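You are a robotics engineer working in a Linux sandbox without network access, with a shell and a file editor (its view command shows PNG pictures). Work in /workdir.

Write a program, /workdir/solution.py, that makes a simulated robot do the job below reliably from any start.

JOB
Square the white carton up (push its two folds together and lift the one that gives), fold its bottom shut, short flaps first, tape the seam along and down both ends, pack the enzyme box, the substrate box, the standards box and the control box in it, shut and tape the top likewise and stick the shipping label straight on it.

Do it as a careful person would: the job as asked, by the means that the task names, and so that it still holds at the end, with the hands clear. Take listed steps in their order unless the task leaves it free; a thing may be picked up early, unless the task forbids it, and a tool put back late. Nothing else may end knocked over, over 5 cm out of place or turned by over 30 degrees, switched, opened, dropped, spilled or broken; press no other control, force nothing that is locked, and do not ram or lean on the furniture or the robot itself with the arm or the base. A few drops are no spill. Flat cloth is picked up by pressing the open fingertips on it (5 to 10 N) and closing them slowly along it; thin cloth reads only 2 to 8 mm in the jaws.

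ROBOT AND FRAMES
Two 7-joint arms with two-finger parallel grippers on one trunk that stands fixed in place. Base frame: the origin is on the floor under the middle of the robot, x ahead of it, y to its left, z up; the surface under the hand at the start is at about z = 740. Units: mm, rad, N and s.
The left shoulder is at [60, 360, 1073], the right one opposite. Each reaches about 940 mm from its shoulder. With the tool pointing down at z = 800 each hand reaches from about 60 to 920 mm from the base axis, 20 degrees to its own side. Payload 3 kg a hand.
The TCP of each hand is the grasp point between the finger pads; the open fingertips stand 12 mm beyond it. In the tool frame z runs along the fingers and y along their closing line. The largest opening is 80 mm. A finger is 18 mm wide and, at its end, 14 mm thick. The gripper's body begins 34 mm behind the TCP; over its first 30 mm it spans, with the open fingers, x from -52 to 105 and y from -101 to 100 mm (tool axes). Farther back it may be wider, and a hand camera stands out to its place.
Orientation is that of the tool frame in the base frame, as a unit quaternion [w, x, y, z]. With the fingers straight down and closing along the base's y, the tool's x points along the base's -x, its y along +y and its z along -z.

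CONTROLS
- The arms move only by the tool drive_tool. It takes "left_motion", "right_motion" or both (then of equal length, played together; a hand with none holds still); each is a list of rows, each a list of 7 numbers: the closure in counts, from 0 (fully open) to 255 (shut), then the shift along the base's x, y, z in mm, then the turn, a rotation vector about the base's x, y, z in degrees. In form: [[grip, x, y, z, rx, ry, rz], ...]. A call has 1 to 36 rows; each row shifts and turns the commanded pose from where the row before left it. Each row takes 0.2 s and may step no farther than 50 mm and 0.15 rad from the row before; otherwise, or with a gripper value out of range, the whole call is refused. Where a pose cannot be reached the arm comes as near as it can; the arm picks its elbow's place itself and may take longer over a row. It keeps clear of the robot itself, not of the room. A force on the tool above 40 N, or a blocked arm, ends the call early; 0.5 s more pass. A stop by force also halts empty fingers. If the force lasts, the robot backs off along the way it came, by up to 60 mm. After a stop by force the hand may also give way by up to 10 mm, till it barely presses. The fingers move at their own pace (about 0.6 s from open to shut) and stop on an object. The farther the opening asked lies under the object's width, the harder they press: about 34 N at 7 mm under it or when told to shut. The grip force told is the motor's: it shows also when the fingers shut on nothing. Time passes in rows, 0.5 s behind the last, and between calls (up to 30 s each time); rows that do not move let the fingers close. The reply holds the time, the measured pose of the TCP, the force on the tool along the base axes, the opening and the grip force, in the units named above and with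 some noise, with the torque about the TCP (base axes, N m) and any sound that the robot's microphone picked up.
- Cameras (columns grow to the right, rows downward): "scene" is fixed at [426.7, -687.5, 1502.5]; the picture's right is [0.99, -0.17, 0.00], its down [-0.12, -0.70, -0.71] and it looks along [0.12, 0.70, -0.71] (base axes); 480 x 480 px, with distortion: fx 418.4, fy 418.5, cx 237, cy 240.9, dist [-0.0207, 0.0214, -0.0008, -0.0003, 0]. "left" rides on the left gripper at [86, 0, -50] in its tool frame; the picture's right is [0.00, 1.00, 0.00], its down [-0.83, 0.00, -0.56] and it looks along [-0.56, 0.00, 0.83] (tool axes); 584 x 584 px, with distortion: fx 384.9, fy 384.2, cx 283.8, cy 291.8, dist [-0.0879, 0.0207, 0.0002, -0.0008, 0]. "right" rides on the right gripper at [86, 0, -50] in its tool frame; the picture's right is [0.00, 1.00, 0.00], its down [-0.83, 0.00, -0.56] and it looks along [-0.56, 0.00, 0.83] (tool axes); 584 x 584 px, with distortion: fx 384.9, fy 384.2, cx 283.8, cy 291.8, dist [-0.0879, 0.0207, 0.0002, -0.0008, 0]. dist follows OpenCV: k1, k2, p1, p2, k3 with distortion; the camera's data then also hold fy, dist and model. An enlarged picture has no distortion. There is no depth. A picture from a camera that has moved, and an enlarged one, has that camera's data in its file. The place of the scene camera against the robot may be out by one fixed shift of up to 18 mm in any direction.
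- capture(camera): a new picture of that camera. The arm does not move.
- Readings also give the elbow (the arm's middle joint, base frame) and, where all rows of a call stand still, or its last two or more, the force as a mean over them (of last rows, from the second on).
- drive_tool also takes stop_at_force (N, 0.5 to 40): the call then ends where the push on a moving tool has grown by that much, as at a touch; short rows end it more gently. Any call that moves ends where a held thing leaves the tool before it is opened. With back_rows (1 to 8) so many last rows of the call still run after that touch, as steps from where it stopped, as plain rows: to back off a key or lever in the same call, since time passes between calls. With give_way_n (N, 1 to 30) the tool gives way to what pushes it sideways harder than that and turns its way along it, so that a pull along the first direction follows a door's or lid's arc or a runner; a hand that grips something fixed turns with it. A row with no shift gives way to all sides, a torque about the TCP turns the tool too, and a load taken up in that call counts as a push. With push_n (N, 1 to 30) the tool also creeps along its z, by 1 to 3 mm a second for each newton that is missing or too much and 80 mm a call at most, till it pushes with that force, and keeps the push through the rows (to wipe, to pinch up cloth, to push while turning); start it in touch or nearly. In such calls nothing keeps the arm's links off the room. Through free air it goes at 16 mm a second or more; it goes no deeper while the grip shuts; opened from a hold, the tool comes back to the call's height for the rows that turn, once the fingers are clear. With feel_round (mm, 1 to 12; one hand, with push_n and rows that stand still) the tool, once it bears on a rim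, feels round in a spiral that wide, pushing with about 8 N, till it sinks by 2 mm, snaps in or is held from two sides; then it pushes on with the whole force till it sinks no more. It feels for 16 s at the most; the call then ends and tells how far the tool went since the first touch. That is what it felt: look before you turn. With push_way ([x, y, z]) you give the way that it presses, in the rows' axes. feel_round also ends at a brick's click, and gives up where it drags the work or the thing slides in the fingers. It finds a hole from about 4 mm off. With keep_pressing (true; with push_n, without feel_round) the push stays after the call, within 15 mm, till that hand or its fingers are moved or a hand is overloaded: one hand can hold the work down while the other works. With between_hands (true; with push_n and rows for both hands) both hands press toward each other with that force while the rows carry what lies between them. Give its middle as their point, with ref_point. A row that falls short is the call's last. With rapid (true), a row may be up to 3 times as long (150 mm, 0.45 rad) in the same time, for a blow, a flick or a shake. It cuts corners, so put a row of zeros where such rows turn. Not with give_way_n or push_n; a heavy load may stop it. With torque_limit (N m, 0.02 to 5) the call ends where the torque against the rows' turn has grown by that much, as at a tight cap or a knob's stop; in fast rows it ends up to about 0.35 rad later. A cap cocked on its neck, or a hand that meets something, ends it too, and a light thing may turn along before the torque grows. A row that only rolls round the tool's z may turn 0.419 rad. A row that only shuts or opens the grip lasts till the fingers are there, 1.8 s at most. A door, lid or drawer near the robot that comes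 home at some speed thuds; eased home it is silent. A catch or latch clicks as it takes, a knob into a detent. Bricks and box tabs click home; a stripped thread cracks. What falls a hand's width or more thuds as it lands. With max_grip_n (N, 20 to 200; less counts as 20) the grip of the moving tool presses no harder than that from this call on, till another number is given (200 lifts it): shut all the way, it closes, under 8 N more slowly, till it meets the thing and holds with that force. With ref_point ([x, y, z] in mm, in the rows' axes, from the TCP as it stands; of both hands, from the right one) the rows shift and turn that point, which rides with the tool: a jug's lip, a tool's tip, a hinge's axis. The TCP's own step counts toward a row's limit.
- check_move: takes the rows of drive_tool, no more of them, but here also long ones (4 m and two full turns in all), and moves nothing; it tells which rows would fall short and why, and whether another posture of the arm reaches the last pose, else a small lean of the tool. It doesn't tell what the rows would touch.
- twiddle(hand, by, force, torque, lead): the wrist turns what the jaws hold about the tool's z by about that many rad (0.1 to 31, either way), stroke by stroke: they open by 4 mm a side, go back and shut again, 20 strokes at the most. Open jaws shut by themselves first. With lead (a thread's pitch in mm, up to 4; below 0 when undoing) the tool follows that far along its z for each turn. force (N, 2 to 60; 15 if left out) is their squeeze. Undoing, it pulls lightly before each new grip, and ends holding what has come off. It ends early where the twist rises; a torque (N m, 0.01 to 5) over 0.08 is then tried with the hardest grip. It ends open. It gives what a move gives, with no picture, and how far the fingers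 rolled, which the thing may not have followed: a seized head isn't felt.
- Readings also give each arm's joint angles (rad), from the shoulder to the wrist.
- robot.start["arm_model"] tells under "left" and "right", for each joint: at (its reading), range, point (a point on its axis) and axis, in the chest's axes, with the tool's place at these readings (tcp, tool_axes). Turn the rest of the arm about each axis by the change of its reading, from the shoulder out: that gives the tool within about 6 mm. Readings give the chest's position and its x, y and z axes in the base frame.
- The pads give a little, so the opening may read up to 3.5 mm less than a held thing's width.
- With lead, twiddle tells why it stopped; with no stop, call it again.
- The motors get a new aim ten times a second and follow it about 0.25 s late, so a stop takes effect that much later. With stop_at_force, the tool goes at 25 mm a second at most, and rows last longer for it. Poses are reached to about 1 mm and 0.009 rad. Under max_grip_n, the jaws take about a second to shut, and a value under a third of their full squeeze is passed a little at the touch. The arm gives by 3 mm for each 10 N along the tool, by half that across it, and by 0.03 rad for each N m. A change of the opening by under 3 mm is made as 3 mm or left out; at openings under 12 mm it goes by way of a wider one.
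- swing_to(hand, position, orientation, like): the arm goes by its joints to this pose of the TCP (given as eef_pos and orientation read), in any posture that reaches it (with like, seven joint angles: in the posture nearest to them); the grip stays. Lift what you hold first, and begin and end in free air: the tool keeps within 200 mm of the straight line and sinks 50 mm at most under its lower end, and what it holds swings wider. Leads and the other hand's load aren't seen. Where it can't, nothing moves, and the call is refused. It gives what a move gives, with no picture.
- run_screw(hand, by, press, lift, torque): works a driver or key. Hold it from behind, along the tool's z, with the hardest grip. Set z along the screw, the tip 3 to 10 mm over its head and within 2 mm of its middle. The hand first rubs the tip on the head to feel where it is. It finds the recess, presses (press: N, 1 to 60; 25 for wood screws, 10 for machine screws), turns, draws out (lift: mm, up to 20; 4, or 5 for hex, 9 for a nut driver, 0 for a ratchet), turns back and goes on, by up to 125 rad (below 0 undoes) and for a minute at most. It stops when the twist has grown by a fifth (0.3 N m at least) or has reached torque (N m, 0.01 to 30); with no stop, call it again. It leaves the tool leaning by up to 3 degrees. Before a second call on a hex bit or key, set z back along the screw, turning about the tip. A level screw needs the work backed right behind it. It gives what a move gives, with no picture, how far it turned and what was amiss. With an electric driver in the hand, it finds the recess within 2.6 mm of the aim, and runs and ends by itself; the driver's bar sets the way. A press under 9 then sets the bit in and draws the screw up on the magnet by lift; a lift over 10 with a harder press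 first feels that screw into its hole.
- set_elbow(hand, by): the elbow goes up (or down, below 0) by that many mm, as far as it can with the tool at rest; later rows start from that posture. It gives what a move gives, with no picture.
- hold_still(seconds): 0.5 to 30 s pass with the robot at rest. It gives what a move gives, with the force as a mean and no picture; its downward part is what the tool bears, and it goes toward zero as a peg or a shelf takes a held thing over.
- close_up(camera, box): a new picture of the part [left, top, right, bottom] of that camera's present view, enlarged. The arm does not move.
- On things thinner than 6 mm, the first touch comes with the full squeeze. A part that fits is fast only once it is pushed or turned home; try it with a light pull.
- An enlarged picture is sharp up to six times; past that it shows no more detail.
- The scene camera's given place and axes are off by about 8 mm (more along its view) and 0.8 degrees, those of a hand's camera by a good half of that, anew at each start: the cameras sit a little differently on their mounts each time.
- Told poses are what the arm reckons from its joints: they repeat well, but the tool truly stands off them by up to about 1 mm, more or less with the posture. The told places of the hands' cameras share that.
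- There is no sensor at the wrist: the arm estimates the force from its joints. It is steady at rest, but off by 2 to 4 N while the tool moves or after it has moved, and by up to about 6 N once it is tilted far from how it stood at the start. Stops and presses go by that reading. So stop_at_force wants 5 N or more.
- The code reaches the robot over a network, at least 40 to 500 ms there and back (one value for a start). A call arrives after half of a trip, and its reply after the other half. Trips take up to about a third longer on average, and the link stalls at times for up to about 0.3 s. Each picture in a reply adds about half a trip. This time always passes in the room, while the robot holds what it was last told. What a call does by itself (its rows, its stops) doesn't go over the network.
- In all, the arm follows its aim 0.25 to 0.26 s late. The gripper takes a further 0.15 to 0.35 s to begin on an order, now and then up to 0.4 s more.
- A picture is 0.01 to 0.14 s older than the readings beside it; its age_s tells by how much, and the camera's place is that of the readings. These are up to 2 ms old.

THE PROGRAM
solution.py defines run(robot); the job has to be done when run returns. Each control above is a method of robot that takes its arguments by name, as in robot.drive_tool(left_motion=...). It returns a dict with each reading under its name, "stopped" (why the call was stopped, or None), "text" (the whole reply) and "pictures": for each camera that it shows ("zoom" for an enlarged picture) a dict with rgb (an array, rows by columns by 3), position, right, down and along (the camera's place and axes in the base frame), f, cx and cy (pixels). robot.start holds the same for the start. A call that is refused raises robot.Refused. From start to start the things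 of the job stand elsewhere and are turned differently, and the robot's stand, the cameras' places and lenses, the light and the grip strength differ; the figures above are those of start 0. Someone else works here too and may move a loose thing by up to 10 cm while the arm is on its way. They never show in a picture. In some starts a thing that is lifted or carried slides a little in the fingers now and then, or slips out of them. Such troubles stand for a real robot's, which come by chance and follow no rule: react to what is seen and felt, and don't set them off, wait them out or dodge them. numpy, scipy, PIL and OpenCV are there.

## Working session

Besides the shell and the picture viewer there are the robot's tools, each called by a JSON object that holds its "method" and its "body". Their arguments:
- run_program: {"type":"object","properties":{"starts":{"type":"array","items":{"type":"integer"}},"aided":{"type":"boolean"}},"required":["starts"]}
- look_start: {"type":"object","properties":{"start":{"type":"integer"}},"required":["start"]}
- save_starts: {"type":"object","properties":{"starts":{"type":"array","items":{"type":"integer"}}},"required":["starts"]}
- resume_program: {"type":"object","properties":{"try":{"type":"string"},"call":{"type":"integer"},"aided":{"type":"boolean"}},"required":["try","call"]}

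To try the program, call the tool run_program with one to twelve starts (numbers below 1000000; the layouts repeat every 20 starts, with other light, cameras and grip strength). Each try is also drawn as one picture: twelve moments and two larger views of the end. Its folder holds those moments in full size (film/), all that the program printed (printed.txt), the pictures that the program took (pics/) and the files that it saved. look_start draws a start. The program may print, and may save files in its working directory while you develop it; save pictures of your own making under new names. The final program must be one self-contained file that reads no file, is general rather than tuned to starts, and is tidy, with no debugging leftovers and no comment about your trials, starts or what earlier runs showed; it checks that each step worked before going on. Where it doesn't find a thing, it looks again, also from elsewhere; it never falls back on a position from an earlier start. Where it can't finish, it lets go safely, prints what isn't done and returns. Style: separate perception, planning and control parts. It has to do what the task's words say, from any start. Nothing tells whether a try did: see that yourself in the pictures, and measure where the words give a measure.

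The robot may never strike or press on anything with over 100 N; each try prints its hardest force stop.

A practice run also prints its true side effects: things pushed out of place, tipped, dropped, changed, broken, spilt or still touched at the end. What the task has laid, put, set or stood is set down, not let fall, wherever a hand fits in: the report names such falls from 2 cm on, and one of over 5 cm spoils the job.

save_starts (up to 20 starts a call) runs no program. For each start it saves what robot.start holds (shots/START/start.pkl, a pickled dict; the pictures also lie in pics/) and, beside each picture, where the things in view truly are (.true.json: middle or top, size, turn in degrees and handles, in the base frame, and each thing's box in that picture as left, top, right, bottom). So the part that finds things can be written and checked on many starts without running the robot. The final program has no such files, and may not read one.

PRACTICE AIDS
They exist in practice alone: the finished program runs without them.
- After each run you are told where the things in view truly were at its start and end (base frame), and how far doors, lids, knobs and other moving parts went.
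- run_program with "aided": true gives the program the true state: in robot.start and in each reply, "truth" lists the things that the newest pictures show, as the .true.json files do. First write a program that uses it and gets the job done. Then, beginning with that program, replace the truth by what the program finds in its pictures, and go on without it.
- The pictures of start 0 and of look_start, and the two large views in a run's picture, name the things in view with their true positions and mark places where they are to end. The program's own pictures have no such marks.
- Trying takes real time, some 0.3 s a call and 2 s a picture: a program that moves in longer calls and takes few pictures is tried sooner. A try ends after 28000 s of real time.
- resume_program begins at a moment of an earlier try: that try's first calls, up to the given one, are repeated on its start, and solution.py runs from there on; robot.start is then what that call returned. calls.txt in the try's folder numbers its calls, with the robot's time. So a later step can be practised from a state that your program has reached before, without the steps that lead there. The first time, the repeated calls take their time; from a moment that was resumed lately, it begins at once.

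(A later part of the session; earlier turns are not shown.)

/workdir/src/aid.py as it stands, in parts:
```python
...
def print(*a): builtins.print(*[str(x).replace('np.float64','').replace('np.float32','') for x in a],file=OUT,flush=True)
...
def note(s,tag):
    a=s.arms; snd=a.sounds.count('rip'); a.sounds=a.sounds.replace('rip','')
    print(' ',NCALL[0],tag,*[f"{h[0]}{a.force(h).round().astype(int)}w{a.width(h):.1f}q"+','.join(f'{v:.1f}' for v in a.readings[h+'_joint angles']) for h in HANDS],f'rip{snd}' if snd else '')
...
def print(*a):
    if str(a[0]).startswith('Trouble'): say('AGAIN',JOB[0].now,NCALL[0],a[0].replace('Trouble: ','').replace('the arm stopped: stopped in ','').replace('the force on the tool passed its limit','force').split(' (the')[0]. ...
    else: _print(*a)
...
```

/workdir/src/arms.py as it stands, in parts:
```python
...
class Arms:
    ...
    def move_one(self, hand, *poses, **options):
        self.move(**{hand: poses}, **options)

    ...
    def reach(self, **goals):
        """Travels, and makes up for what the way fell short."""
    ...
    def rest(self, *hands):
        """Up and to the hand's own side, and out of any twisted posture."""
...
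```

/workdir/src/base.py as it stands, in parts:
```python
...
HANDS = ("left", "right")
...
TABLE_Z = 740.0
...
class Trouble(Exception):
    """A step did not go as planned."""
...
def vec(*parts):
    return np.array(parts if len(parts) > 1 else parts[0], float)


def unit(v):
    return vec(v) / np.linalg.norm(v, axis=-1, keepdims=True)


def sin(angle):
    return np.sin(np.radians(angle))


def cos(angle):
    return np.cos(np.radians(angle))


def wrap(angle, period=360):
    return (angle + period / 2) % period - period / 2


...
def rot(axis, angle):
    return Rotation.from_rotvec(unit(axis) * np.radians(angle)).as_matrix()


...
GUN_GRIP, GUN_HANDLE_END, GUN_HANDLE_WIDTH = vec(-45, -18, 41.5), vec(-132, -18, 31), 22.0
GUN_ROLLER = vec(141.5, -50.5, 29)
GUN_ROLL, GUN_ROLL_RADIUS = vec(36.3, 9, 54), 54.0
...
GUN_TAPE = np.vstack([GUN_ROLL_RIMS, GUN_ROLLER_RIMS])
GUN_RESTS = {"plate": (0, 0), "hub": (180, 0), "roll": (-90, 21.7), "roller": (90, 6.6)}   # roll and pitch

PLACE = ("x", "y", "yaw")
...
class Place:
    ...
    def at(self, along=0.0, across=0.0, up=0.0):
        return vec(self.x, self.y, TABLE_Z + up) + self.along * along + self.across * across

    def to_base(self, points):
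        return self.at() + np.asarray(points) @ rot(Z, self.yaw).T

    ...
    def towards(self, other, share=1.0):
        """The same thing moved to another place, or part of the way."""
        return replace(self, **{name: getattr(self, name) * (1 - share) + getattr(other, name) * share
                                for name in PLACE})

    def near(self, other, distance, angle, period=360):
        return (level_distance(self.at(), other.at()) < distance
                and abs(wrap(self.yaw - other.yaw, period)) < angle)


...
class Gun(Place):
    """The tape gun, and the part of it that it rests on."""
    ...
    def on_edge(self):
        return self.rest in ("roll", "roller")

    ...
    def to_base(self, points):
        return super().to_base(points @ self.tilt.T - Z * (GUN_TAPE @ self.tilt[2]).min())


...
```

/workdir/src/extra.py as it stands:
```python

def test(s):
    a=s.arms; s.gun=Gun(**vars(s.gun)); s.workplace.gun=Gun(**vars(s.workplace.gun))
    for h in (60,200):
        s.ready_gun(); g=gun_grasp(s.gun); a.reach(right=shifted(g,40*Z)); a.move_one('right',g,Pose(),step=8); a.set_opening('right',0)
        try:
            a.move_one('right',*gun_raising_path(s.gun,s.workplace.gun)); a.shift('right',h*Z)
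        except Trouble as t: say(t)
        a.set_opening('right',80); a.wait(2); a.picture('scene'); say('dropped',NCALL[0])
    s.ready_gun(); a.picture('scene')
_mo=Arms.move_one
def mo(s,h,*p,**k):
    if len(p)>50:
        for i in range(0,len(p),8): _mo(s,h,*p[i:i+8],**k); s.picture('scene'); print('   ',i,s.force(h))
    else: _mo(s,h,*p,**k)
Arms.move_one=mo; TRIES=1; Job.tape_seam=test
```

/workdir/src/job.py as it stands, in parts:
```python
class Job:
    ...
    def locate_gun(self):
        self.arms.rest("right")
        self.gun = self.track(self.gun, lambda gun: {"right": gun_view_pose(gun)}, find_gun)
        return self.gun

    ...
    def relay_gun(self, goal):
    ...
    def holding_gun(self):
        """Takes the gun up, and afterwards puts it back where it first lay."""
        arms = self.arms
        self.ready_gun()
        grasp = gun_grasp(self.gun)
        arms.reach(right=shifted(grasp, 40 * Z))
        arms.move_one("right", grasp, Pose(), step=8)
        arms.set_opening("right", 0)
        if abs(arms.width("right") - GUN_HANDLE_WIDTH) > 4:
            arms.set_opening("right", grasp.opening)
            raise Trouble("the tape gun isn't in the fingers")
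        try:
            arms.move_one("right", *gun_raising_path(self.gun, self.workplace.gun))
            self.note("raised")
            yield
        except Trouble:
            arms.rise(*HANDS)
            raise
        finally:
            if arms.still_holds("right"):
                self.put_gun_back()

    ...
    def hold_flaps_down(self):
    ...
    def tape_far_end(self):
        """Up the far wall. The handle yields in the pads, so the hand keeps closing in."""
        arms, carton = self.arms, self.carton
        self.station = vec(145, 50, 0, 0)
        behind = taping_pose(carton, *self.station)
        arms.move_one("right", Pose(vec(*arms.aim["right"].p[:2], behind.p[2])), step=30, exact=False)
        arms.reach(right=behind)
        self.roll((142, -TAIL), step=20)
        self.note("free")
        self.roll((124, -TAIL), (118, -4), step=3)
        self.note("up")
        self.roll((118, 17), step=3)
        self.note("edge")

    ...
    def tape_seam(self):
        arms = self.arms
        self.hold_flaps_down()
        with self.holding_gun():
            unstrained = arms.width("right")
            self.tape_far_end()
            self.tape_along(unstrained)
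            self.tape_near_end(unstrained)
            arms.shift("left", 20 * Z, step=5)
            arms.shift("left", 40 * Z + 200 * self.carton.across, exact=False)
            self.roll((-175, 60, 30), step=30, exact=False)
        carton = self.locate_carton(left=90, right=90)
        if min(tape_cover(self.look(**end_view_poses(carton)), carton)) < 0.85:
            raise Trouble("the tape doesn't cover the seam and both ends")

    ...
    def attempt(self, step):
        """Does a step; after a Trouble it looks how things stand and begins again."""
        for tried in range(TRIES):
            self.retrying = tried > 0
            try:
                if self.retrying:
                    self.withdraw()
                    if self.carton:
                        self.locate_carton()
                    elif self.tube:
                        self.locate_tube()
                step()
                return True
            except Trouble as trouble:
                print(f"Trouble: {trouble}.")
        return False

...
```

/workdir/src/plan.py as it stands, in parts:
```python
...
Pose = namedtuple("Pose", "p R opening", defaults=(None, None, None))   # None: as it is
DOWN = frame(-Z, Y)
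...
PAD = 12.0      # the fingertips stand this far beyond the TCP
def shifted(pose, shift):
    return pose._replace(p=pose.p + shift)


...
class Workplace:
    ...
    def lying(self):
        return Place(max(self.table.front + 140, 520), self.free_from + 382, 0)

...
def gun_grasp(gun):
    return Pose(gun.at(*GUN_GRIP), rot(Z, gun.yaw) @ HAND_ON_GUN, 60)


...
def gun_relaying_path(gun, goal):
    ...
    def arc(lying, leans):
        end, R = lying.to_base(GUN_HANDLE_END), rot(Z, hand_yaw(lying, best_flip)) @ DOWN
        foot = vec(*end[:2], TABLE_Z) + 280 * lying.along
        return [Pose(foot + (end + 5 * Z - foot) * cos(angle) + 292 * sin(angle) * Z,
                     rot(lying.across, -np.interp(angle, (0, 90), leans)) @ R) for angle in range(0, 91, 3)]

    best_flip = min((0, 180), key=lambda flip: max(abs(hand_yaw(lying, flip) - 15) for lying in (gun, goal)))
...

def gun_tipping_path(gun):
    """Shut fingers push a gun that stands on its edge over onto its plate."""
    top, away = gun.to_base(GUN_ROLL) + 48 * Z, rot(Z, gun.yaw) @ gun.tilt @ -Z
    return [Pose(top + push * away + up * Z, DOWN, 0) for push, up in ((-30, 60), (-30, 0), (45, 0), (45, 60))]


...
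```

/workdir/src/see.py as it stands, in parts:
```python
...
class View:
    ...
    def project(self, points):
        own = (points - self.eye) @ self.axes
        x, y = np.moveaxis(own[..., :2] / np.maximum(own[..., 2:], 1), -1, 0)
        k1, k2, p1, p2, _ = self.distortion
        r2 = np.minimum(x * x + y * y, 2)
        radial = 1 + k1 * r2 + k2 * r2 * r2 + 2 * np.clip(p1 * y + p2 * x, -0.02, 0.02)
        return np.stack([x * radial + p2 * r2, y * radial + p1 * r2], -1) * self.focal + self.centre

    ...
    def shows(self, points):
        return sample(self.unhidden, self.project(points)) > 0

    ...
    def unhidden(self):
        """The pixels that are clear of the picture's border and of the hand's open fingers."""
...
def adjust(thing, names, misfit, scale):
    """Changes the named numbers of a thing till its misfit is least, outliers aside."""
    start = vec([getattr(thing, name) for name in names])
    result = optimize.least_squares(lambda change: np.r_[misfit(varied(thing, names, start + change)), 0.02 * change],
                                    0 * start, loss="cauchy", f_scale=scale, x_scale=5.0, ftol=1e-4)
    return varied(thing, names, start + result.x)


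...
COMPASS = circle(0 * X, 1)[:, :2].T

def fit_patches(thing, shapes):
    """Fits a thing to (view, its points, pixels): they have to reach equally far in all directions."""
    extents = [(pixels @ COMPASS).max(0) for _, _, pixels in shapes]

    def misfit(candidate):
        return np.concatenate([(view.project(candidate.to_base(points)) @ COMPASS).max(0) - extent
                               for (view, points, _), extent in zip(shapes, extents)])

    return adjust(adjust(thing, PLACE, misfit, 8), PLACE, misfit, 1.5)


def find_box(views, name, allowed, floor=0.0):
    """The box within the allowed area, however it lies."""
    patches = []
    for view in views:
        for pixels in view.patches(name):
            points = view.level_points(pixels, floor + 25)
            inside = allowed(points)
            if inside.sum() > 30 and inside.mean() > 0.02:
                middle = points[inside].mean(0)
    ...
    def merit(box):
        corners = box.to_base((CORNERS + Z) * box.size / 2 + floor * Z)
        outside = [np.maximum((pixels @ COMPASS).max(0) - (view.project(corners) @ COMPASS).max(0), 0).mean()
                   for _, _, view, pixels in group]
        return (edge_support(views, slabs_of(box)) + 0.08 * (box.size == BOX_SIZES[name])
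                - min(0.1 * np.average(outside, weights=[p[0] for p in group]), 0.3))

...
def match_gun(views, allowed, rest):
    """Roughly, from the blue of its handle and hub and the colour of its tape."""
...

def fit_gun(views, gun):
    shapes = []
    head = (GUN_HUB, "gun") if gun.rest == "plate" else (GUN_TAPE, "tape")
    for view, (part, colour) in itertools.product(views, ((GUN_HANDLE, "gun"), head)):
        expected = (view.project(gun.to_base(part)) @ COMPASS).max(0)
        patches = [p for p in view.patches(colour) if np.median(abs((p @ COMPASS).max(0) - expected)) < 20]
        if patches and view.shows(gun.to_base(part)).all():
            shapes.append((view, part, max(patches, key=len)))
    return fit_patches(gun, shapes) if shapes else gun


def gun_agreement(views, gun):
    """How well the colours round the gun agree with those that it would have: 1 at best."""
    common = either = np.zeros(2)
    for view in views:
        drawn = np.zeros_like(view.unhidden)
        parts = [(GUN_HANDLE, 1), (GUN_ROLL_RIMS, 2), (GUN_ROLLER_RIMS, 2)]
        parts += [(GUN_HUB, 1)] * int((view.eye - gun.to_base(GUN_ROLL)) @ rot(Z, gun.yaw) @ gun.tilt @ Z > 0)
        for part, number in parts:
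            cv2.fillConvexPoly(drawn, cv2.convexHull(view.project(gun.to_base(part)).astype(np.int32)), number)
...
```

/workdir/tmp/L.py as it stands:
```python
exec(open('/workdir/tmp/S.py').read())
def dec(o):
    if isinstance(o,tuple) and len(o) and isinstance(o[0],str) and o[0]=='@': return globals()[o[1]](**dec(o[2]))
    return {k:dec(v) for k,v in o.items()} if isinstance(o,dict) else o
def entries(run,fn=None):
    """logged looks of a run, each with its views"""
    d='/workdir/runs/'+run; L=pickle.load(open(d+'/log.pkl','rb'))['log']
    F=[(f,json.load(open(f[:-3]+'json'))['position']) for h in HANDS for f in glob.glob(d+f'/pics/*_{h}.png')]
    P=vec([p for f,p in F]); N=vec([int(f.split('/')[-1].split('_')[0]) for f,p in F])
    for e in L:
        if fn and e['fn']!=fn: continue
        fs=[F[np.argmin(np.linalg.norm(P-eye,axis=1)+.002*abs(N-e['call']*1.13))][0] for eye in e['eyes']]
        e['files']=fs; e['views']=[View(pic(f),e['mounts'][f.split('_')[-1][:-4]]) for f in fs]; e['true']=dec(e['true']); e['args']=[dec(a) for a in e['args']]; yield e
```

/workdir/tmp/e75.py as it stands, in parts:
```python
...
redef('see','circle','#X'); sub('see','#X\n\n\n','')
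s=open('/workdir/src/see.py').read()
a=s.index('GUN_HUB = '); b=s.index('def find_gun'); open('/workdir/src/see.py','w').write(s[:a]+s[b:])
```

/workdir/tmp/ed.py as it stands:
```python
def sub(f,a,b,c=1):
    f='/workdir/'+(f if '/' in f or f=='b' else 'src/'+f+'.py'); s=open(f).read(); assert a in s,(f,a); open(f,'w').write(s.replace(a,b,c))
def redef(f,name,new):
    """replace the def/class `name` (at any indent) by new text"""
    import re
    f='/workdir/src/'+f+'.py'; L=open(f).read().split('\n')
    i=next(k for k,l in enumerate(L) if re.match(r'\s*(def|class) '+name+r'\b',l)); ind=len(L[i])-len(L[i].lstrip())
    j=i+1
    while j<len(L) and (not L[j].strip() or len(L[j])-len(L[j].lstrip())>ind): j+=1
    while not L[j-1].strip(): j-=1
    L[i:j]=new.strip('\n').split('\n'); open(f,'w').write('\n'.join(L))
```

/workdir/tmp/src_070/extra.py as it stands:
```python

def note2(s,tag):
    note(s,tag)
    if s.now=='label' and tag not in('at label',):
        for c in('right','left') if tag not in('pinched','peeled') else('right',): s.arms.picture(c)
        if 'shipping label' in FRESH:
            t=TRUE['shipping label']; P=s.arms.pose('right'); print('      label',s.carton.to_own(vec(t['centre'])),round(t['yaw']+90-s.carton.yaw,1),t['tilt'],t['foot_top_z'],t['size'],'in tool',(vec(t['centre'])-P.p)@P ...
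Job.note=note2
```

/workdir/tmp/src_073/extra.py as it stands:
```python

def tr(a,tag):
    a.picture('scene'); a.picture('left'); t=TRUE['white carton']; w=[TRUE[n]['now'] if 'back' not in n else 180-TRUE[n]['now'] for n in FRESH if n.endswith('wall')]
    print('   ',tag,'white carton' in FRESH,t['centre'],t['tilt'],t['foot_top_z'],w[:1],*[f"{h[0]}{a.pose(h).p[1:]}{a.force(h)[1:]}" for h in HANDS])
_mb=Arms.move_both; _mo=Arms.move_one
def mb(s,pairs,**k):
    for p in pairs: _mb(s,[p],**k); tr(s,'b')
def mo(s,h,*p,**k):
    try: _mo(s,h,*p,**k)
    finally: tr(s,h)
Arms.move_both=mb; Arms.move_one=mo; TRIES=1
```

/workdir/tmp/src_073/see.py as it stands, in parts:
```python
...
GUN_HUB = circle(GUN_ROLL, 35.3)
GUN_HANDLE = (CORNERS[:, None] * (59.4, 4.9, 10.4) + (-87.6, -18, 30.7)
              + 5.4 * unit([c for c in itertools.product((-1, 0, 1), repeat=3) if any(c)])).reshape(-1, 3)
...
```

{"method": "resume_program", "body": {"try": "074_start21", "call": 169, "aided": true}}

```text
start 21: the program crashed; ended at 429 s after 5 calls; force stops 0; side effects: none; picture: runs/075_start21/film.png
truly, at the start (base frame, mm): white carton middle [468.0, 221.0, 742.0], turned -98.0 degrees; enzyme box middle [671.0, 436.0, 758.0], turned 124.0 degrees; white carton inside top [424.0, 227.0, 828.0], turned -98.0 degrees; substrate box middle [463.0, 581.0, 759.0], turned 0.0 degrees; standards box middle [654.0, 558.0, 757.0], turned 118.0 degrees; control box middle [480.0, 407.0, 756.0], turned 175.0 degrees; shipping label middle [565.0, -347.0, 815.0], turned -78.0 degrees; white carton back wall middle [445.0, 52.0, 752.0], turned to 178.0 degrees (shut 90.0, open 0.0); white carton back top flap middle [538.0, 39.0, 752.0], turned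 to 0.0 degrees (shut 90.0, open 0.0); white carton back bottom flap middle [352.0, 65.0, 752.0], turned to 0.0 degrees (shut 90.0, open 0.0); white carton front top flap middle [561.0, 208.0, 742.0], turned to 0.0 degrees (shut 90.0, open 0.0); white carton left wall middle [473.0, 255.0, 749.0], turned to 2.0 degrees (shut 90.0, open 0.0); white carton left top flap middle [562.0, 243.0, 749.0], turned to 0.0 degrees (shut 90.0, open 0.0); blue tape gun middle [486.0, -157.0, 769.0], turned -5.0 degrees; white carton front bottom flap middle [375.0, 233.0, 742.0], turned to 0.0 degrees (shut 90.0, open 0.0); white carton left bottom flap middle [383.0, 268.0, 749.0], turned to 0.0 degrees (shut 90.0, open 0.0)
truly, at the end (base frame, mm): white carton middle [461.0, 163.0, 876.0], turned -180.0 degrees; enzyme box middle [548.0, 646.0, 758.0], turned 100.0 degrees; substrate box middle [463.0, 648.0, 759.0], turned 100.0 degrees; standards box middle [633.0, 647.0, 757.0], turned 99.0 degrees; control box middle [381.0, 649.0, 756.0], turned -80.0 degrees; shipping label middle [565.0, -347.0, 815.0], turned -78.0 degrees; white carton back bottom flap middle [455.0, 23.0, 953.0], turned to 52.6 degrees (shut 90.0, open 0.0); white carton back wall middle [455.0, -11.0, 876.0], turned to 92.2 degrees (shut 90.0, open 0.0); white carton front bottom flap middle [461.0, 128.0, 953.0], turned to 52.6 degrees (shut 90.0, open 0.0); blue tape gun middle [486.0, -157.0, 769.0], turned -5.0 degrees; white carton right bottom flap middle [379.0, 74.0, 923.0], turned to 90.6 degrees (shut 90.0, open 0.0); white carton back top flap middle [455.0, -10.0, 783.0], turned to 1.2 degrees (shut 90.0, open 0.0); white carton left bottom flap middle [537.0, 78.0, 923.0], turned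 to 90.5 degrees (shut 90.0, open 0.0); white carton right wall middle [336.0, 75.0, 876.0], turned to 87.8 degrees (shut 90.0, open 0.0); white carton left wall middle [580.0, 76.0, 876.0], turned to 87.8 degrees (shut 90.0, open 0.0); label feeder middle [590.0, -341.0, 777.0], turned -78.0 degrees
truly, parts that move: white carton back wall turns from 90 (shut) to 0 (open) degrees: 178 at the start, 45.2 to 178 on the way, 92.2 at the end; white carton back top flap turns from 90 (shut) to 0 (open) degrees: 0 at the start, -0.7 to 1.2 on the way, 1.2 at the end; white carton back bottom flap turns from 90 (shut) to 0 (open) degrees: 0 at the start, -86.2 to 90.3 on the way, 52.6 at the end; white carton front top flap turns from 90 (shut) to 0 (open) degrees: 0 at the start, 0 to 1.1 on the way, 0.6 at the end; white carton left wall turns from 90 (shut) to 0 (open) degrees: 2 at the start, 2 to 134.8 on the way, 87.8 at the end; white carton left top flap turns from 90 (shut) to 0 (open) degrees: 0 at the start, 0 to 0 on the way, -0 at the end; white carton front bottom flap turns from 90 (shut) to 0 (open) degrees: 0 at the start, -86.6 to 90.3 on the way, 52.6 at the end; white carton left bottom flap turns from 90 (shut) to 0 (open) degrees: 0 at the start, 0 to 151.4 on the way, 90.5 at the end
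Traceback (most recent call last):
  File "solution.py", line 2181, in run
    if not j.attempt(f): say('FAILED',n); return
           ~~~~~~~~~^^^
  File "solution.py", line 2058, in attempt
    step()
    ~~~~^^
  File "solution.py", line 2193, in test
    s.ready_gun(); g=gun_grasp(s.gun); a.reach(right=shifted(g,40*Z)); a.move_one('right',g,Pose(),step=8); a.set_opening('right',0)
    ~~~~~~~~~~~^^
  File "solution.py", line 1745, in ready_gun
    gun = self.locate_gun()
  File "solution.py", line 1449, in locate_gun
    self.gun = self.track(self.gun, lambda gun: {"right": gun_view_pose(gun)}, find_gun)
               ~~~~~~~~~~^^^^^^^^^^^^^^^^^^^^^^^^^^^^^^^^^^^^^^^^^^^^^^^^^^^^^^^^^^^^^^^
  File "solution.py", line 1415, in track
    found = find(self.look(**hover(place)), nearby)
  File "solution.py", line 2152, in w
    print(' ',NCALL[0],nm[5:],a[0] if nm=='find_box' else '',show(o),inside,'s%.2f'%STAT.get('support',0),STAT.get('box',''),bad or '')
                                                             ~~~~^^^
  File "solution.py", line 2133, in show
    def show(o): return ' '.join(f'{v:.1f}' if np.isscalar(v) else str(v) for v in vars(o).values()) if hasattr(o,'yaw') else str(o)
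                        ~~~~~~~~^^^^^^^^^^^^^^^^^^^^^^^^^^^^^^^^^^^^^^^^^^^^^^^^^^^^^^^^^^^^^^^^^^^^
  File "solution.py", line 2133, in <genexpr>
    def show(o): return ' '.join(f'{v:.1f}' if np.isscalar(v) else str(v) for v in vars(o).values()) if hasattr(o,'yaw') else str(o)
                                   ^^^^^^^
ValueError: Unknown format code 'f' for object of type 'str'
```

```bash
cd /workdir && sed -i "s/if np.isscalar(v) else str(v)/if np.isscalar(v) and not isinstance(v,str) else str(v)/" src/aid.py && ./b from 074_start21 tape1 upto flip extra
```

```text
resume 074_start21 169
```

{"method": "resume_program", "body": {"try": "074_start21", "call": 169, "aided": true}}

```text
start 21: the program ran to its end; ended at 470 s after 23 calls; force stops 1, the hardest at 40 N; side effects: kit carton back bottom is still touched; picture: runs/076_start21/film.png
truly, at the start (base frame, mm): white carton middle [468.0, 221.0, 742.0], turned -98.0 degrees; enzyme box middle [671.0, 436.0, 758.0], turned 124.0 degrees; white carton inside top [424.0, 227.0, 828.0], turned -98.0 degrees; substrate box middle [463.0, 581.0, 759.0], turned 0.0 degrees; standards box middle [654.0, 558.0, 757.0], turned 118.0 degrees; control box middle [480.0, 407.0, 756.0], turned 175.0 degrees; shipping label middle [565.0, -347.0, 815.0], turned -78.0 degrees; white carton back wall middle [445.0, 52.0, 752.0], turned to 178.0 degrees (shut 90.0, open 0.0); white carton back top flap middle [538.0, 39.0, 752.0], turned to 0.0 degrees (shut 90.0, open 0.0); white carton back bottom flap middle [352.0, 65.0, 752.0], turned to 0.0 degrees (shut 90.0, open 0.0); white carton front top flap middle [561.0, 208.0, 742.0], turned to 0.0 degrees (shut 90.0, open 0.0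); white carton left wall middle [473.0, 255.0, 749.0], turned to 2.0 degrees (shut 90.0, open 0.0); white carton left top flap middle [562.0, 243.0, 749.0], turned to 0.0 degrees (shut 90.0, open 0.0); blue tape gun middle [486.0, -157.0, 769.0], turned -5.0 degrees; white carton front bottom flap middle [375.0, 233.0, 742.0], turned to 0.0 degrees (shut 90.0, open 0.0); white carton left bottom flap middle [383.0, 268.0, 749.0], turned to 0.0 degrees (shut 90.0, open 0.0)
truly, at the end (base frame, mm): white carton middle [459.0, 166.0, 876.0], turned -178.0 degrees; enzyme box middle [548.0, 646.0, 758.0], turned 100.0 degrees; substrate box middle [463.0, 648.0, 759.0], turned 100.0 degrees; standards box middle [633.0, 647.0, 757.0], turned 99.0 degrees; control box middle [381.0, 649.0, 756.0], turned -80.0 degrees; shipping label middle [565.0, -347.0, 815.0], turned -78.0 degrees; white carton back bottom flap middle [456.0, 35.0, 932.0], turned to 83.8 degrees (shut 90.0, open 0.0); white carton back wall middle [458.0, -8.0, 876.0], turned to 92.2 degrees (shut 90.0, open 0.0); white carton left bottom flap middle [537.0, 83.0, 923.0], turned to 90.5 degrees (shut 90.0, open 0.0); white carton left wall middle [580.0, 83.0, 876.0], turned to 87.8 degrees (shut 90.0, open 0.0); white carton right bottom flap middle [380.0, 76.0, 923.0], turned to 90.6 degrees (shut 90.0, open 0.0); white carton front bottom flap middle [460.0, 132.0, 953.0], turned to 52.5 degrees (shut 90.0, open 0.0); white carton back top flap middle [457.0, -6.0, 783.0], turned to 2.6 degrees (shut 90.0, open 0.0); white carton right wall middle [336.0, 76.0, 876.0], turned to 87.8 degrees (shut 90.0, open 0.0); white carton left top flap middle [580.0, 83.0, 787.0], turned to -0.0 degrees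 (shut 90.0, open 0.0); blue tape gun middle [384.0, -89.0, 769.0], turned -158.0 degrees
truly, parts that move: white carton back wall turns from 90 (shut) to 0 (open) degrees: 178 at the start, 92.2 to 178 on the way, 92.2 at the end; white carton back top flap turns from 90 (shut) to 0 (open) degrees: 0 at the start, 0 to 2.6 on the way, 2.6 at the end; white carton back bottom flap turns from 90 (shut) to 0 (open) degrees: 0 at the start, 0 to 83.9 on the way, 83.8 at the end; white carton front top flap turns from 90 (shut) to 0 (open) degrees: 0 at the start, 0 to 0.6 on the way, 0.6 at the end; white carton left wall turns from 90 (shut) to 0 (open) degrees: 2 at the start, 2 to 87.8 on the way, 87.8 at the end; white carton left top flap turns from 90 (shut) to 0 (open) degrees: 0 at the start, 0 to 0 on the way, -0 at the end; white carton front bottom flap turns from 90 (shut) to 0 (open) degrees: 0 at the start, 0 to 52.6 on the way, 52.5 at the end; white carton left bottom flap turns from 90 (shut) to 0 (open) degrees: 0 at the start, 0 to 90.5 on the way, 90.5 at the end
dropped 182
AGAIN tape1 191 row 4 (right hand): force at 40 N
FAILED tape1
```

```bash
cd /workdir && ./p 076_start21 | cut -c1-200; R=076_start21 ./v 3 420
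```

```text
tape1 170 422.1
  174 gun  484.7 -156.5 -4.9 plate  s0.00 {'plate': (0.86)} 
dropped 182
  swing 185 right [-2.3, 0.6, 2.3, 2.4, -0.5, 1.2, 0.2]
  187 gun  382.8 -89.3 -157.7 plate  s0.00 {'plate': (0.82)} 
  189 gun  383.4 -89.0 -157.8 plate  s0.00 {'plate': (0.86)} 
  STOP 191 stopped in row 4 (right hand): the force on the tool passed its limit at 40 N (the reading [ 446.  249. 1124.] [500. -20. 943.]
AGAIN tape1 191 row 4 (right hand): force at 40 N
  191  l[1 1 0]w80.0q1.1,-0.8,-0.8,2.5,-0.3,1.2,-0.9 r[0 0 5]w59.7q0.2,0.2,0.4,2.2,-0.1,0.8,0.3 
FAILED tape1
```

View /workdir/tmp/m1.jpg

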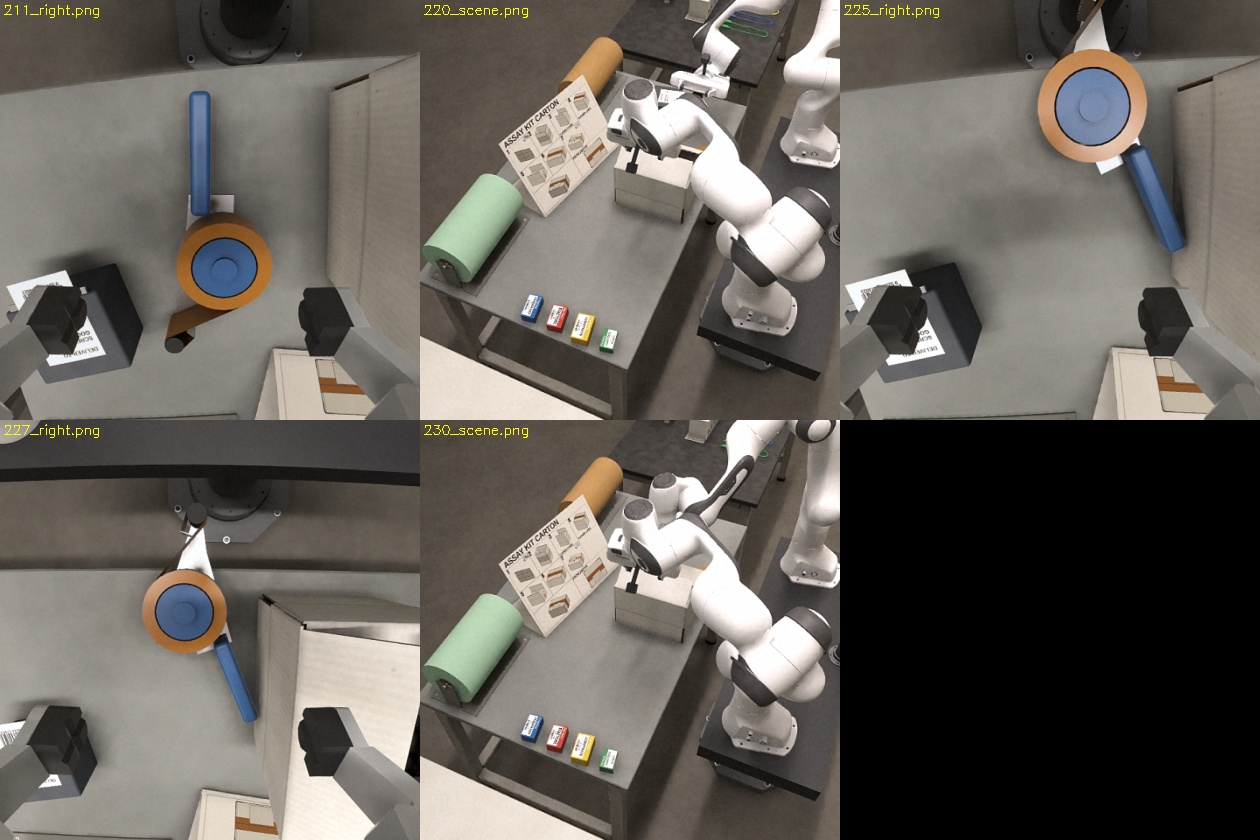

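```bash
cd /workdir && cat > tmp/e76.py <<'EOF'
import sys; sys.path.insert(0,'/workdir/tmp')
from ed import *
sub('plan','def gun_tipping_path','''def gun_sliding_path(gun, goal):
    """Open fingertips on the roll of a gun that lies flat, the hand's narrow side to the carton."""
    R = rot(Z, 90 - 0.6 * (goal.yaw - gun.yaw) - gun.yaw) @ DOWN
    way = [gun.towards(goal, share) for share in np.linspace(0, 1, 12)]
    path = [Pose(vec(*place.to_base(GUN_ROLL)[:2], TABLE_Z + GUN_ROLL[2] + PAD - 3), rot(Z, place.yaw) @ R, 50)
            for place in way]
    return [shifted(path[0], 230 * Z), shifted(path[0], 8 * Z), path[0], *path, path[-1], shifted(path[-1], 30 * Z)]


def gun_tipping_path''')
sub('plan','((-30, 60), (-30, 0)','((-30, 160), (-30, 0)')
redef('job','ready_gun','''
    def push_gun(self, path, goal):
        self.arms.reach(right=path[0])
        self.arms.move_one("right", *path, step=12, turn=4)
        self.note("pushed")
        self.gun = goal

    def gun_lies_ready(self):
        return self.locate_gun().rest == "plate" and self.gun.near(self.workplace.gun, 45, 25)

    def ready_gun(self):
        """Lays the gun back in its place if it has been moved or has fallen."""
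        home = self.workplace.gun
        on_edge = Gun(*home.at(0, -35)[:2], home.yaw, "roller")
        for _ in range(5):
            if self.gun_lies_ready():
                return
            gun = self.gun
            in_line = replace(home, yaw=gun.yaw + wrap(home.yaw - gun.yaw, 180), rest=gun.rest)
            if gun.rest == "roller" and gun.near(on_edge, 60, 25):
                self.push_gun(gun_tipping_path(gun), home)
            elif gun.on_edge or gun.near(in_line, 30, 15):
                self.relay_gun(on_edge if gun.on_edge else home)
            else:
                self.push_gun(gun_sliding_path(gun, in_line), in_line)
''')
sub('job','''        self.ready_gun()
        grasp = gun_grasp(self.gun)
''','''        if not self.gun_lies_ready():
            raise Trouble("the tape gun doesn't lie ready")
        grasp = gun_grasp(self.gun)
''')
sub('job','''        self.hold_flaps_down()
        with self.holding_gun''','''        if self.retrying:
            self.arms.rest(*HANDS)
            self.ready_gun()
        self.hold_flaps_down()
        with self.holding_gun''')
sub('job','''Pose(vec(*arms.aim["right"].p[:2], behind.p[2]))''','''Pose(vec(behind.p[0] - 60, arms.aim["right"].p[1], behind.p[2]))''')
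EOF
python3 tmp/e76.py && ./b && python3 tmp/smoke.py 2>&1 | tail -3; sed -i "s/^    for h in (60,200):/    a.rest(*HANDS)\n    for h in (60,200,20):/" src/extra.py;  ./b from 074_start21 tape1 upto flip extra
```

```text
smoke ok 513
resume 074_start21 169
```

{"method": "resume_program", "body": {"try": "074_start21", "call": 169, "aided": true}}

```text
start 21: the program ran to its end; ended at 608 s after 74 calls; force stops 0; side effects: tape gun is still touched; picture: runs/077_start21/film.png
truly, at the start (base frame, mm): white carton middle [468.0, 221.0, 742.0], turned -98.0 degrees; enzyme box middle [671.0, 436.0, 758.0], turned 124.0 degrees; white carton inside top [424.0, 227.0, 828.0], turned -98.0 degrees; substrate box middle [463.0, 581.0, 759.0], turned 0.0 degrees; standards box middle [654.0, 558.0, 757.0], turned 118.0 degrees; control box middle [480.0, 407.0, 756.0], turned 175.0 degrees; shipping label middle [565.0, -347.0, 815.0], turned -78.0 degrees; white carton back wall middle [445.0, 52.0, 752.0], turned to 178.0 degrees (shut 90.0, open 0.0); white carton back top flap middle [538.0, 39.0, 752.0], turned to 0.0 degrees (shut 90.0, open 0.0); white carton back bottom flap middle [352.0, 65.0, 752.0], turned to 0.0 degrees (shut 90.0, open 0.0); white carton front top flap middle [561.0, 208.0, 742.0], turned to 0.0 degrees (shut 90.0, open 0.0); white carton left wall middle [473.0, 255.0, 749.0], turned to 2.0 degrees (shut 90.0, open 0.0); white carton left top flap middle [562.0, 243.0, 749.0], turned to 0.0 degrees (shut 90.0, open 0.0); blue tape gun middle [486.0, -157.0, 769.0], turned -5.0 degrees; white carton front bottom flap middle [375.0, 233.0, 742.0], turned to 0.0 degrees (shut 90.0, open 0.0); white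 carton left bottom flap middle [383.0, 268.0, 749.0], turned to 0.0 degrees (shut 90.0, open 0.0)
truly, at the end (base frame, mm): white carton middle [461.0, 163.0, 876.0], turned -180.0 degrees; enzyme box middle [548.0, 646.0, 758.0], turned 100.0 degrees; substrate box middle [463.0, 648.0, 759.0], turned 100.0 degrees; standards box middle [633.0, 647.0, 757.0], turned 99.0 degrees; control box middle [381.0, 649.0, 756.0], turned -80.0 degrees; shipping label middle [565.0, -347.0, 815.0], turned -78.0 degrees; blue tape gun middle [525.0, -163.0, 822.0], turned -152.0 degrees; label feeder middle [590.0, -341.0, 777.0], turned -78.0 degrees; white carton left top flap middle [580.0, 76.0, 787.0], turned to -0.0 degrees (shut 90.0, open 0.0); white carton left wall middle [580.0, 76.0, 876.0], turned to 87.8 degrees (shut 90.0, open 0.0); white carton back wall middle [455.0, -11.0, 876.0], turned to 92.2 degrees (shut 90.0, open 0.0); white carton left bottom flap middle [537.0, 78.0, 923.0], turned to 90.5 degrees (shut 90.0, open 0.0); leaflet middle [820.0, 100.0, 873.0], turned -102.0 degrees; white carton back bottom flap middle [455.0, 23.0, 953.0], turned to 52.6 degrees (shut 90.0, open 0.0); white carton front bottom flap middle [461.0, 128.0, 953.0], turned to 52.6 degrees (shut 90.0, open 0.0); white carton right bottom flap middle [379.0, 74.0, 923.0], turned to 90.6 degrees (shut 90.0, open 0.0)
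truly, parts that move: white carton back wall turns from 90 (shut) to 0 (open) degrees: 178 at the start, 92.2 to 178 on the way, 92.2 at the end; white carton back top flap turns from 90 (shut) to 0 (open) degrees: 0 at the start, 0 to 1.2 on the way, 1.2 at the end; white carton back bottom flap turns from 90 (shut) to 0 (open) degrees: 0 at the start, 0 to 52.6 on the way, 52.6 at the end; white carton front top flap turns from 90 (shut) to 0 (open) degrees: 0 at the start, 0 to 0.6 on the way, 0.6 at the end; white carton left wall turns from 90 (shut) to 0 (open) degrees: 2 at the start, 2 to 87.8 on the way, 87.8 at the end; white carton left top flap turns from 90 (shut) to 0 (open) degrees: 0 at the start, 0 to 0 on the way, -0 at the end; white carton front bottom flap turns from 90 (shut) to 0 (open) degrees: 0 at the start, 0 to 52.6 on the way, 52.6 at the end; white carton left bottom flap turns from 90 (shut) to 0 (open) degrees: 0 at the start, 0 to 90.5 on the way, 90.5 at the end
dropped 184
  off 189 tape1 find_gun {'y': -13.1, 'yaw': -19.8}
dropped 232
  off 237 tape1 find_gun {'y': 22.2, 'yaw': -13.8}
  off 239 tape1 find_gun {'x': -4.9, 'y': 12.8, 'yaw': -12.0}
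AGAIN tape1 242 row 1 (right hand): the force on the tool changed by as much as was asked
FAILED tape1
```

```bash
cd /workdir && ./p 077_start21 | cut -c1-200; R=077_start21 ./v 6 300
```

```text
tape1 170 422.1
  176 gun  484.8 -156.5 -4.9 plate  s0.00 {'plate': (0.85)} 
dropped 184
  swing 187 right [-2.3, 0.6, 2.3, 2.4, -0.5, 1.2, 0.2]
  189 gun  413.8 -95.1 -192.8 plate  s0.00 {'plate': (0.63), 'hub': (0.29), 'roll': (0.35), 'roller': (0.27)} {'y': -13.1, 'yaw': -19.8}
  off 189 tape1 find_gun {'y': -13.1, 'yaw': -19.8}
  191 gun  411.9 -82.3 -173.0 plate  s0.00 {'plate': (0.85)} 
  194 pushed l[2 1 2]w80.0q0.6,-0.5,-0.7,2.4,-0.4,1.1,0.1 r[0 0 0]w50.0q0.3,0.2,0.2,2.6,-0.1,0.4,-1.0 
  198 gun  480.6 -153.8 176.0 plate  s0.00 {'plate': (0.85)} 
  202 relay l[1 2 1]w80.0q0.6,-0.5,-0.7,2.4,-0.4,1.1,0.1 r[0 0 1]w21.9q0.1,0.6,0.2,2.0,-0.3,0.5,0.6 
    0 [ 1.  -0.3 -5.1]
    8 [ 1.3 -0.4 -4. ]
    16 [ 2.   0.3 -5.1]
    24 [-0.8 -0.1 -3.9]
    32 [ 1.8  0.  -3.9]
    40 [-0.6  1.2  2.3]
    48 [-1.3 -1.   0.1]
    56 [-0.5 -0.2  4.6]
  219 relaid l[0 2 1]w80.0q0.6,-0.5,-0.7,2.4,-0.4,1.1,0.1 r[0 0 5]w21.9q0.3,0.3,0.1,2.7,-1.6,0.1,-1.1 
  224 gun  489.9 -158.4 -5.4 plate  s0.00 {'plate': (0.85)} 
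  heard 230 thud
dropped 232
  swing 235 right [-1.0, -0.5, 0.7, 2.4, 0.4, 1.1, -0.5]
  237 gun  521.9 -140.8 -166.8 roll  s0.00 {'plate': (0.4), 'hub': (0.28), 'roll': (0.56), 'roller': (0.35)} {'y': 22.2, 'yaw': -13.8}
  off 237 tape1 find_gun {'y': 22.2, 'yaw': -13.8}
  239 gun  520.1 -150.2 -165.0 roll  s0.00 {'plate': (0.26), 'hub': (0.22), 'roll': (0.58), 'roller': (0.39)} {'x': -4.9, 'y': 12.8, 'yaw': -12.0}
  off 239 tape1 find_gun {'x': -4.9, 'y': 12.8, 'yaw': -12.0}
  STOP 242 stopped in row 1 (right hand): the force on the tool changed by as much as was asked; the  [ 480.  433. 1079.] [ 660. -141.  828.]
AGAIN tape1 242 row 1 (right hand): the force on the tool changed by as much as was asked
  242  l[3 2 2]w80.0q0.6,-0.5,-0.7,2.4,-0.3,1.1,0.1 r[-2  2  2]w60.0q0.2,0.7,0.2,1.8,-0.2,0.8,0.2 
FAILED tape1
```

View /workdir/tmp/m1.jpg

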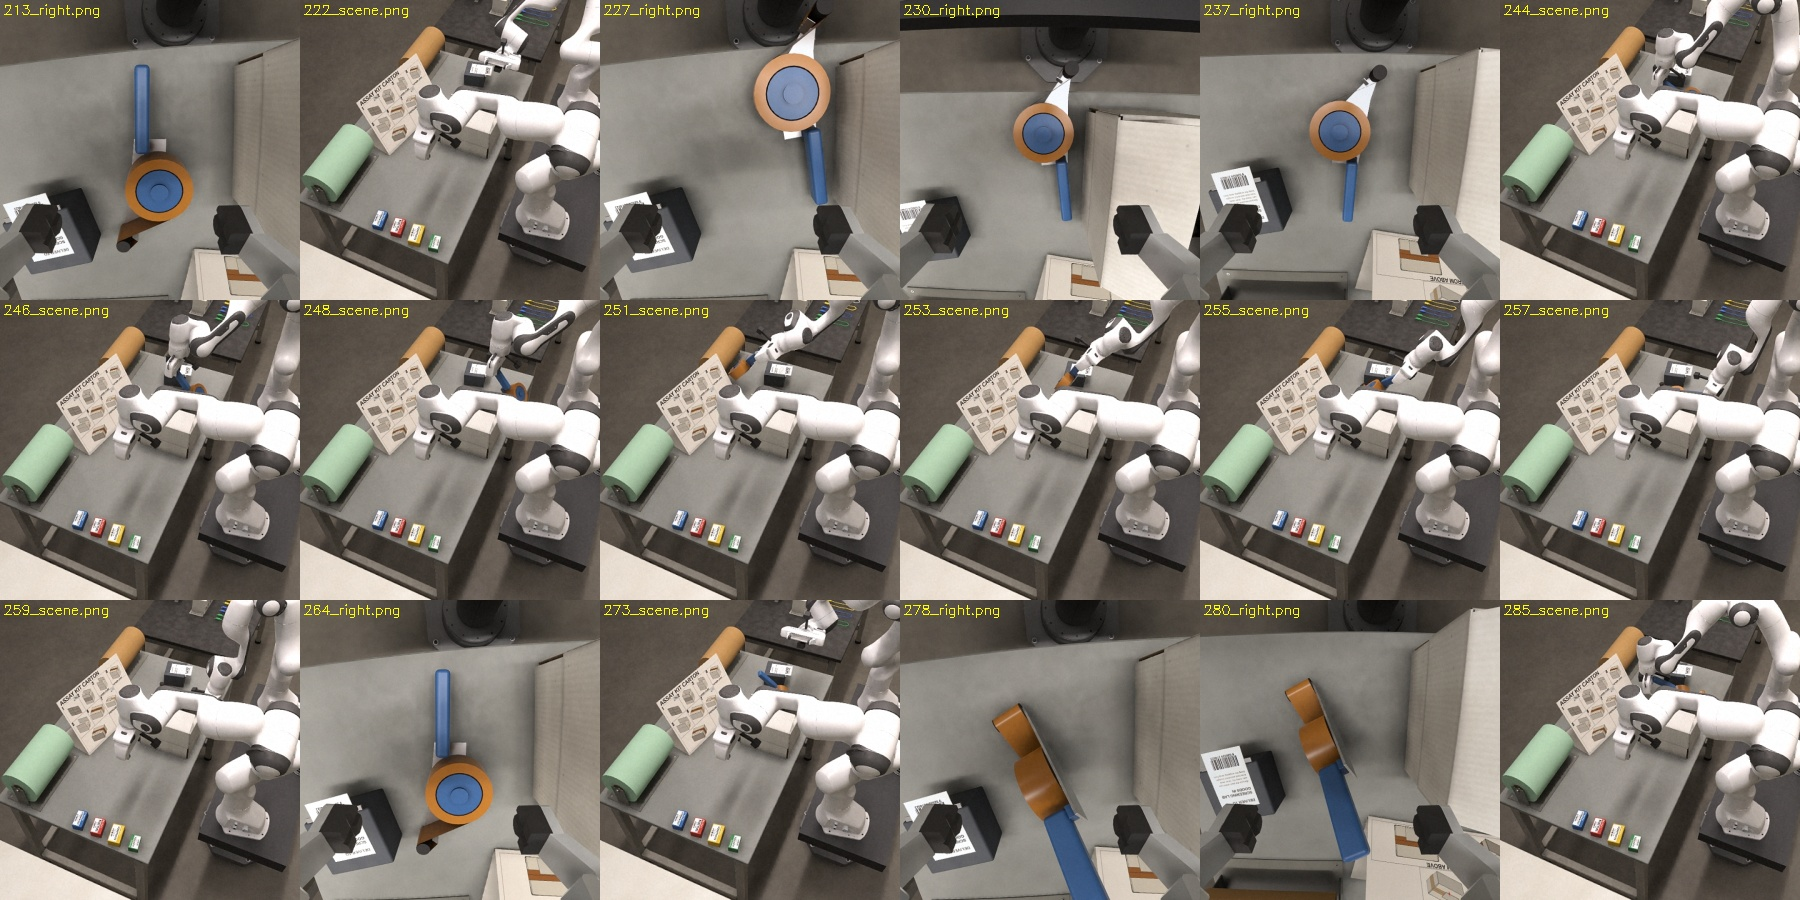

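```bash
cd /workdir && cat > tmp/t_gun2.py <<'EOF'
exec(open('/workdir/tmp/L.py').read())
E=list(entries('077_start21','find_gun'))[-2:]
V=[e['views'][0] for e in E]
for p in (-30,-34,-37,-40,-44,-50):
    GUN_RESTS['tape']=(-90,p)
    for vs in (V,V[1:]):
        g=fit_gun(vs,match_gun(vs,lambda p:p[...,0]<760,'tape')); print(p,len(vs),np.round([g.x,g.y,g.yaw],1),round(gun_agreement(vs,g),2),g.to_base(vec(0,0,29)).round(),g.to_base(GUN_HANDLE_END).round())
EOF
python3 tmp/t_gun2.py
```

```text
-30 2 [ 519.4 -136.5 -160.4] 0.66 [ 529. -164.  820.] [ 629. -130.  901.]
-30 1 [ 512.4 -139.6 -161. ] 0.6 [ 522. -167.  820.] [ 622. -135.  901.]
-34 2 [ 513.8 -142.  -153.7] 0.67 [ 527. -168.  822.] [ 617. -126.  910.]
-34 1 [ 515.2 -137.3 -159.2] 0.64 [ 525. -164.  822.] [ 619. -131.  910.]
-37 2 [ 535.4 -142.1 -161. ] 0.48 [ 545. -169.  823.] [ 635. -141.  917.]
-37 1 [ 513.6 -137.3 -158.1] 0.66 [ 524. -164.  823.] [ 613. -131.  917.]
-40 2 [ 513.  -137.1 -156.7] 0.71 [ 524. -164.  824.] [ 608. -130.  923.]
-40 1 [ 508.3 -151.3 -164.4] 0.39 [ 516. -179.  824.] [ 603. -157.  923.]
-44 2 [ 540. -140. -174.] 0.32 [ 543. -169.  826.] [ 625. -162.  930.]
-44 1 [ 512.1 -136.4 -155.1] 0.69 [ 524. -163.  826.] [ 600. -130.  930.]
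-50 2 [ 536. -144. -171.] 0.32 [ 541. -173.  828.] [ 611. -164.  941.]
-50 1 [ 532. -132. -171.] 0.33 [ 537. -161.  828.] [ 607. -152.  941.]
```

```bash
cd /workdir && cat > tmp/e77.py <<'EOF'
import sys; sys.path.insert(0,'/workdir/tmp')
from ed import *
s=open('/workdir/src/see.py').read()
a=s.index('def fit_patches'); b=s.index('def find_box'); open('/workdir/src/see.py','w').write(s[:a]+'''def extents(pixels):
    """How far the pixels reach in each direction."""
    return (pixels @ COMPASS).max(0)


'''+s[b:])
sub('see','''[np.maximum((pixels @ COMPASS).max(0) - (view.project(corners) @ COMPASS).max(0), 0).mean()
                   for _''','''[np.maximum(extents(pixels) - extents(view.project(corners)), 0).mean() for _''')
redef('see','fit_gun','''
def fit_gun(views, gun):
    """Makes the gun's parts reach as far in the views as the patches of their colours do."""
    def expected(view, part, candidate):
        return extents(np.clip(view.project(candidate.to_base(part)), 0, view.unhidden.shape[::-1]))

    head = (GUN_HUB, "gun") if gun.rest == "plate" else (GUN_TAPE, "tape")
    for reach, scale in ((70, 8), (30, 4), (15, 1.5)):
        shapes = []
        for view, (part, colour) in itertools.product(views, ((GUN_HANDLE, "gun"), head)):
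            patches = [extents(patch) for patch in view.patches(colour)]
            misses = [abs(patch - expected(view, part, gun)).mean() for patch in patches]
            if min(misses, default=reach) < reach and view.shows(gun.to_base(part)).mean() > 0.4:
                shapes.append((view, part, patches[np.argmin(misses)]))
        if shapes:
            gun = adjust(gun, PLACE, lambda candidate: np.concatenate(
                [expected(view, part, candidate) - patch for view, part, patch in shapes]), scale)
    return gun
''')
EOF
python3 tmp/e77.py; sed -i 's/(-30,-34,-37,-40,-44,-50)/(-40,-44,-47,-50,-53)/' tmp/t_gun2.py; python3 tmp/t_gun2.py
```

```text
-40 2 [ 512.5 -137.5 -157. ] 0.7 [ 524. -164.  824.] [ 607. -131.  923.]
-40 1 [ 512.7 -137.  -156.8] 0.67 [ 524. -164.  824.] [ 607. -130.  923.]
-44 2 [ 511.9 -136.7 -155.4] 0.72 [ 524. -163.  826.] [ 600. -131.  930.]
-44 1 [ 512.1 -136.4 -155.1] 0.69 [ 524. -163.  826.] [ 600. -130.  930.]
-47 2 [ 512.2 -136.3 -153.8] 0.74 [ 525. -162.  827.] [ 595. -130.  935.]
-47 1 [ 512.3 -136.1 -153.8] 0.7 [ 525. -162.  827.] [ 595. -130.  935.]
-50 2 [ 511.2 -136.6 -151.6] 0.73 [ 525. -162.  828.] [ 588. -130.  941.]
-50 1 [ 511.8 -136.6 -151.8] 0.69 [ 526. -162.  828.] [ 589. -130.  941.]
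-53 2 [ 506.3 -136.3 -150.3] 0.71 [ 521. -161.  835.] [ 578. -131.  951.]
-53 1 [ 506.8 -136.3 -150.5] 0.67 [ 521. -162.  835.] [ 579. -131.  951.]
```

```bash
cd /workdir && cat > tmp/e77b.py <<'EOF'
import sys; sys.path.insert(0,'/workdir/tmp')
from ed import *
sub('base','''GUN_RESTS = {"plate": (0, 0), "hub": (180, 0), "roll": (-90, 21.7), "roller": (90, 6.6)}   # roll and pitch''','''# The parts that it can rest on, and how it is then rolled and pitched.
GUN_RESTS = {"plate": (0, 0), "hub": (180, 0), "roll": (-90, 21.7), "tape": (-90, -49), "roller": (90, 6.6)}''')
sub('base','self.rest in ("roll", "roller")','self.rest not in ("plate", "hub")')
sub('plan','''        foot = vec(*end[:2], TABLE_Z) + 280 * lying.along
        return [Pose(foot + (end + 5 * Z - foot) * cos(angle) + 292 * sin(angle) * Z,
                     rot(lying.across, -np.interp(angle, (0, 90), leans)) @ R) for angle in range(0, 91, 3)]
''','''        ahead = (lying.to_base(GUN_ROLLER) - end) @ lying.along + 6
        foot = vec(*end[:2], TABLE_Z) + ahead * lying.along
        spokes = np.linspace(end + 5 * Z - foot, 292 * Z, 31)
        lengths = np.linspace(np.linalg.norm(spokes[0]), 292, 31)
        return [Pose(foot + unit(spoke) * length, rot(lying.across, -lean) @ R)
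                for spoke, length, lean in zip(spokes, lengths, np.linspace(*leans, 31))]
''')
EOF
python3 tmp/e77b.py && ./b && python3 tmp/smoke.py 2>&1 | tail -3; sed -i "s/for h in (60,200,20)/for h in (60,200,20,130,250)/; s/^Arms.move_one=mo; //" src/extra.py;  ./b from 074_start21 tape1 upto flip extra
```

```text
smoke ok 513
resume 074_start21 169
```

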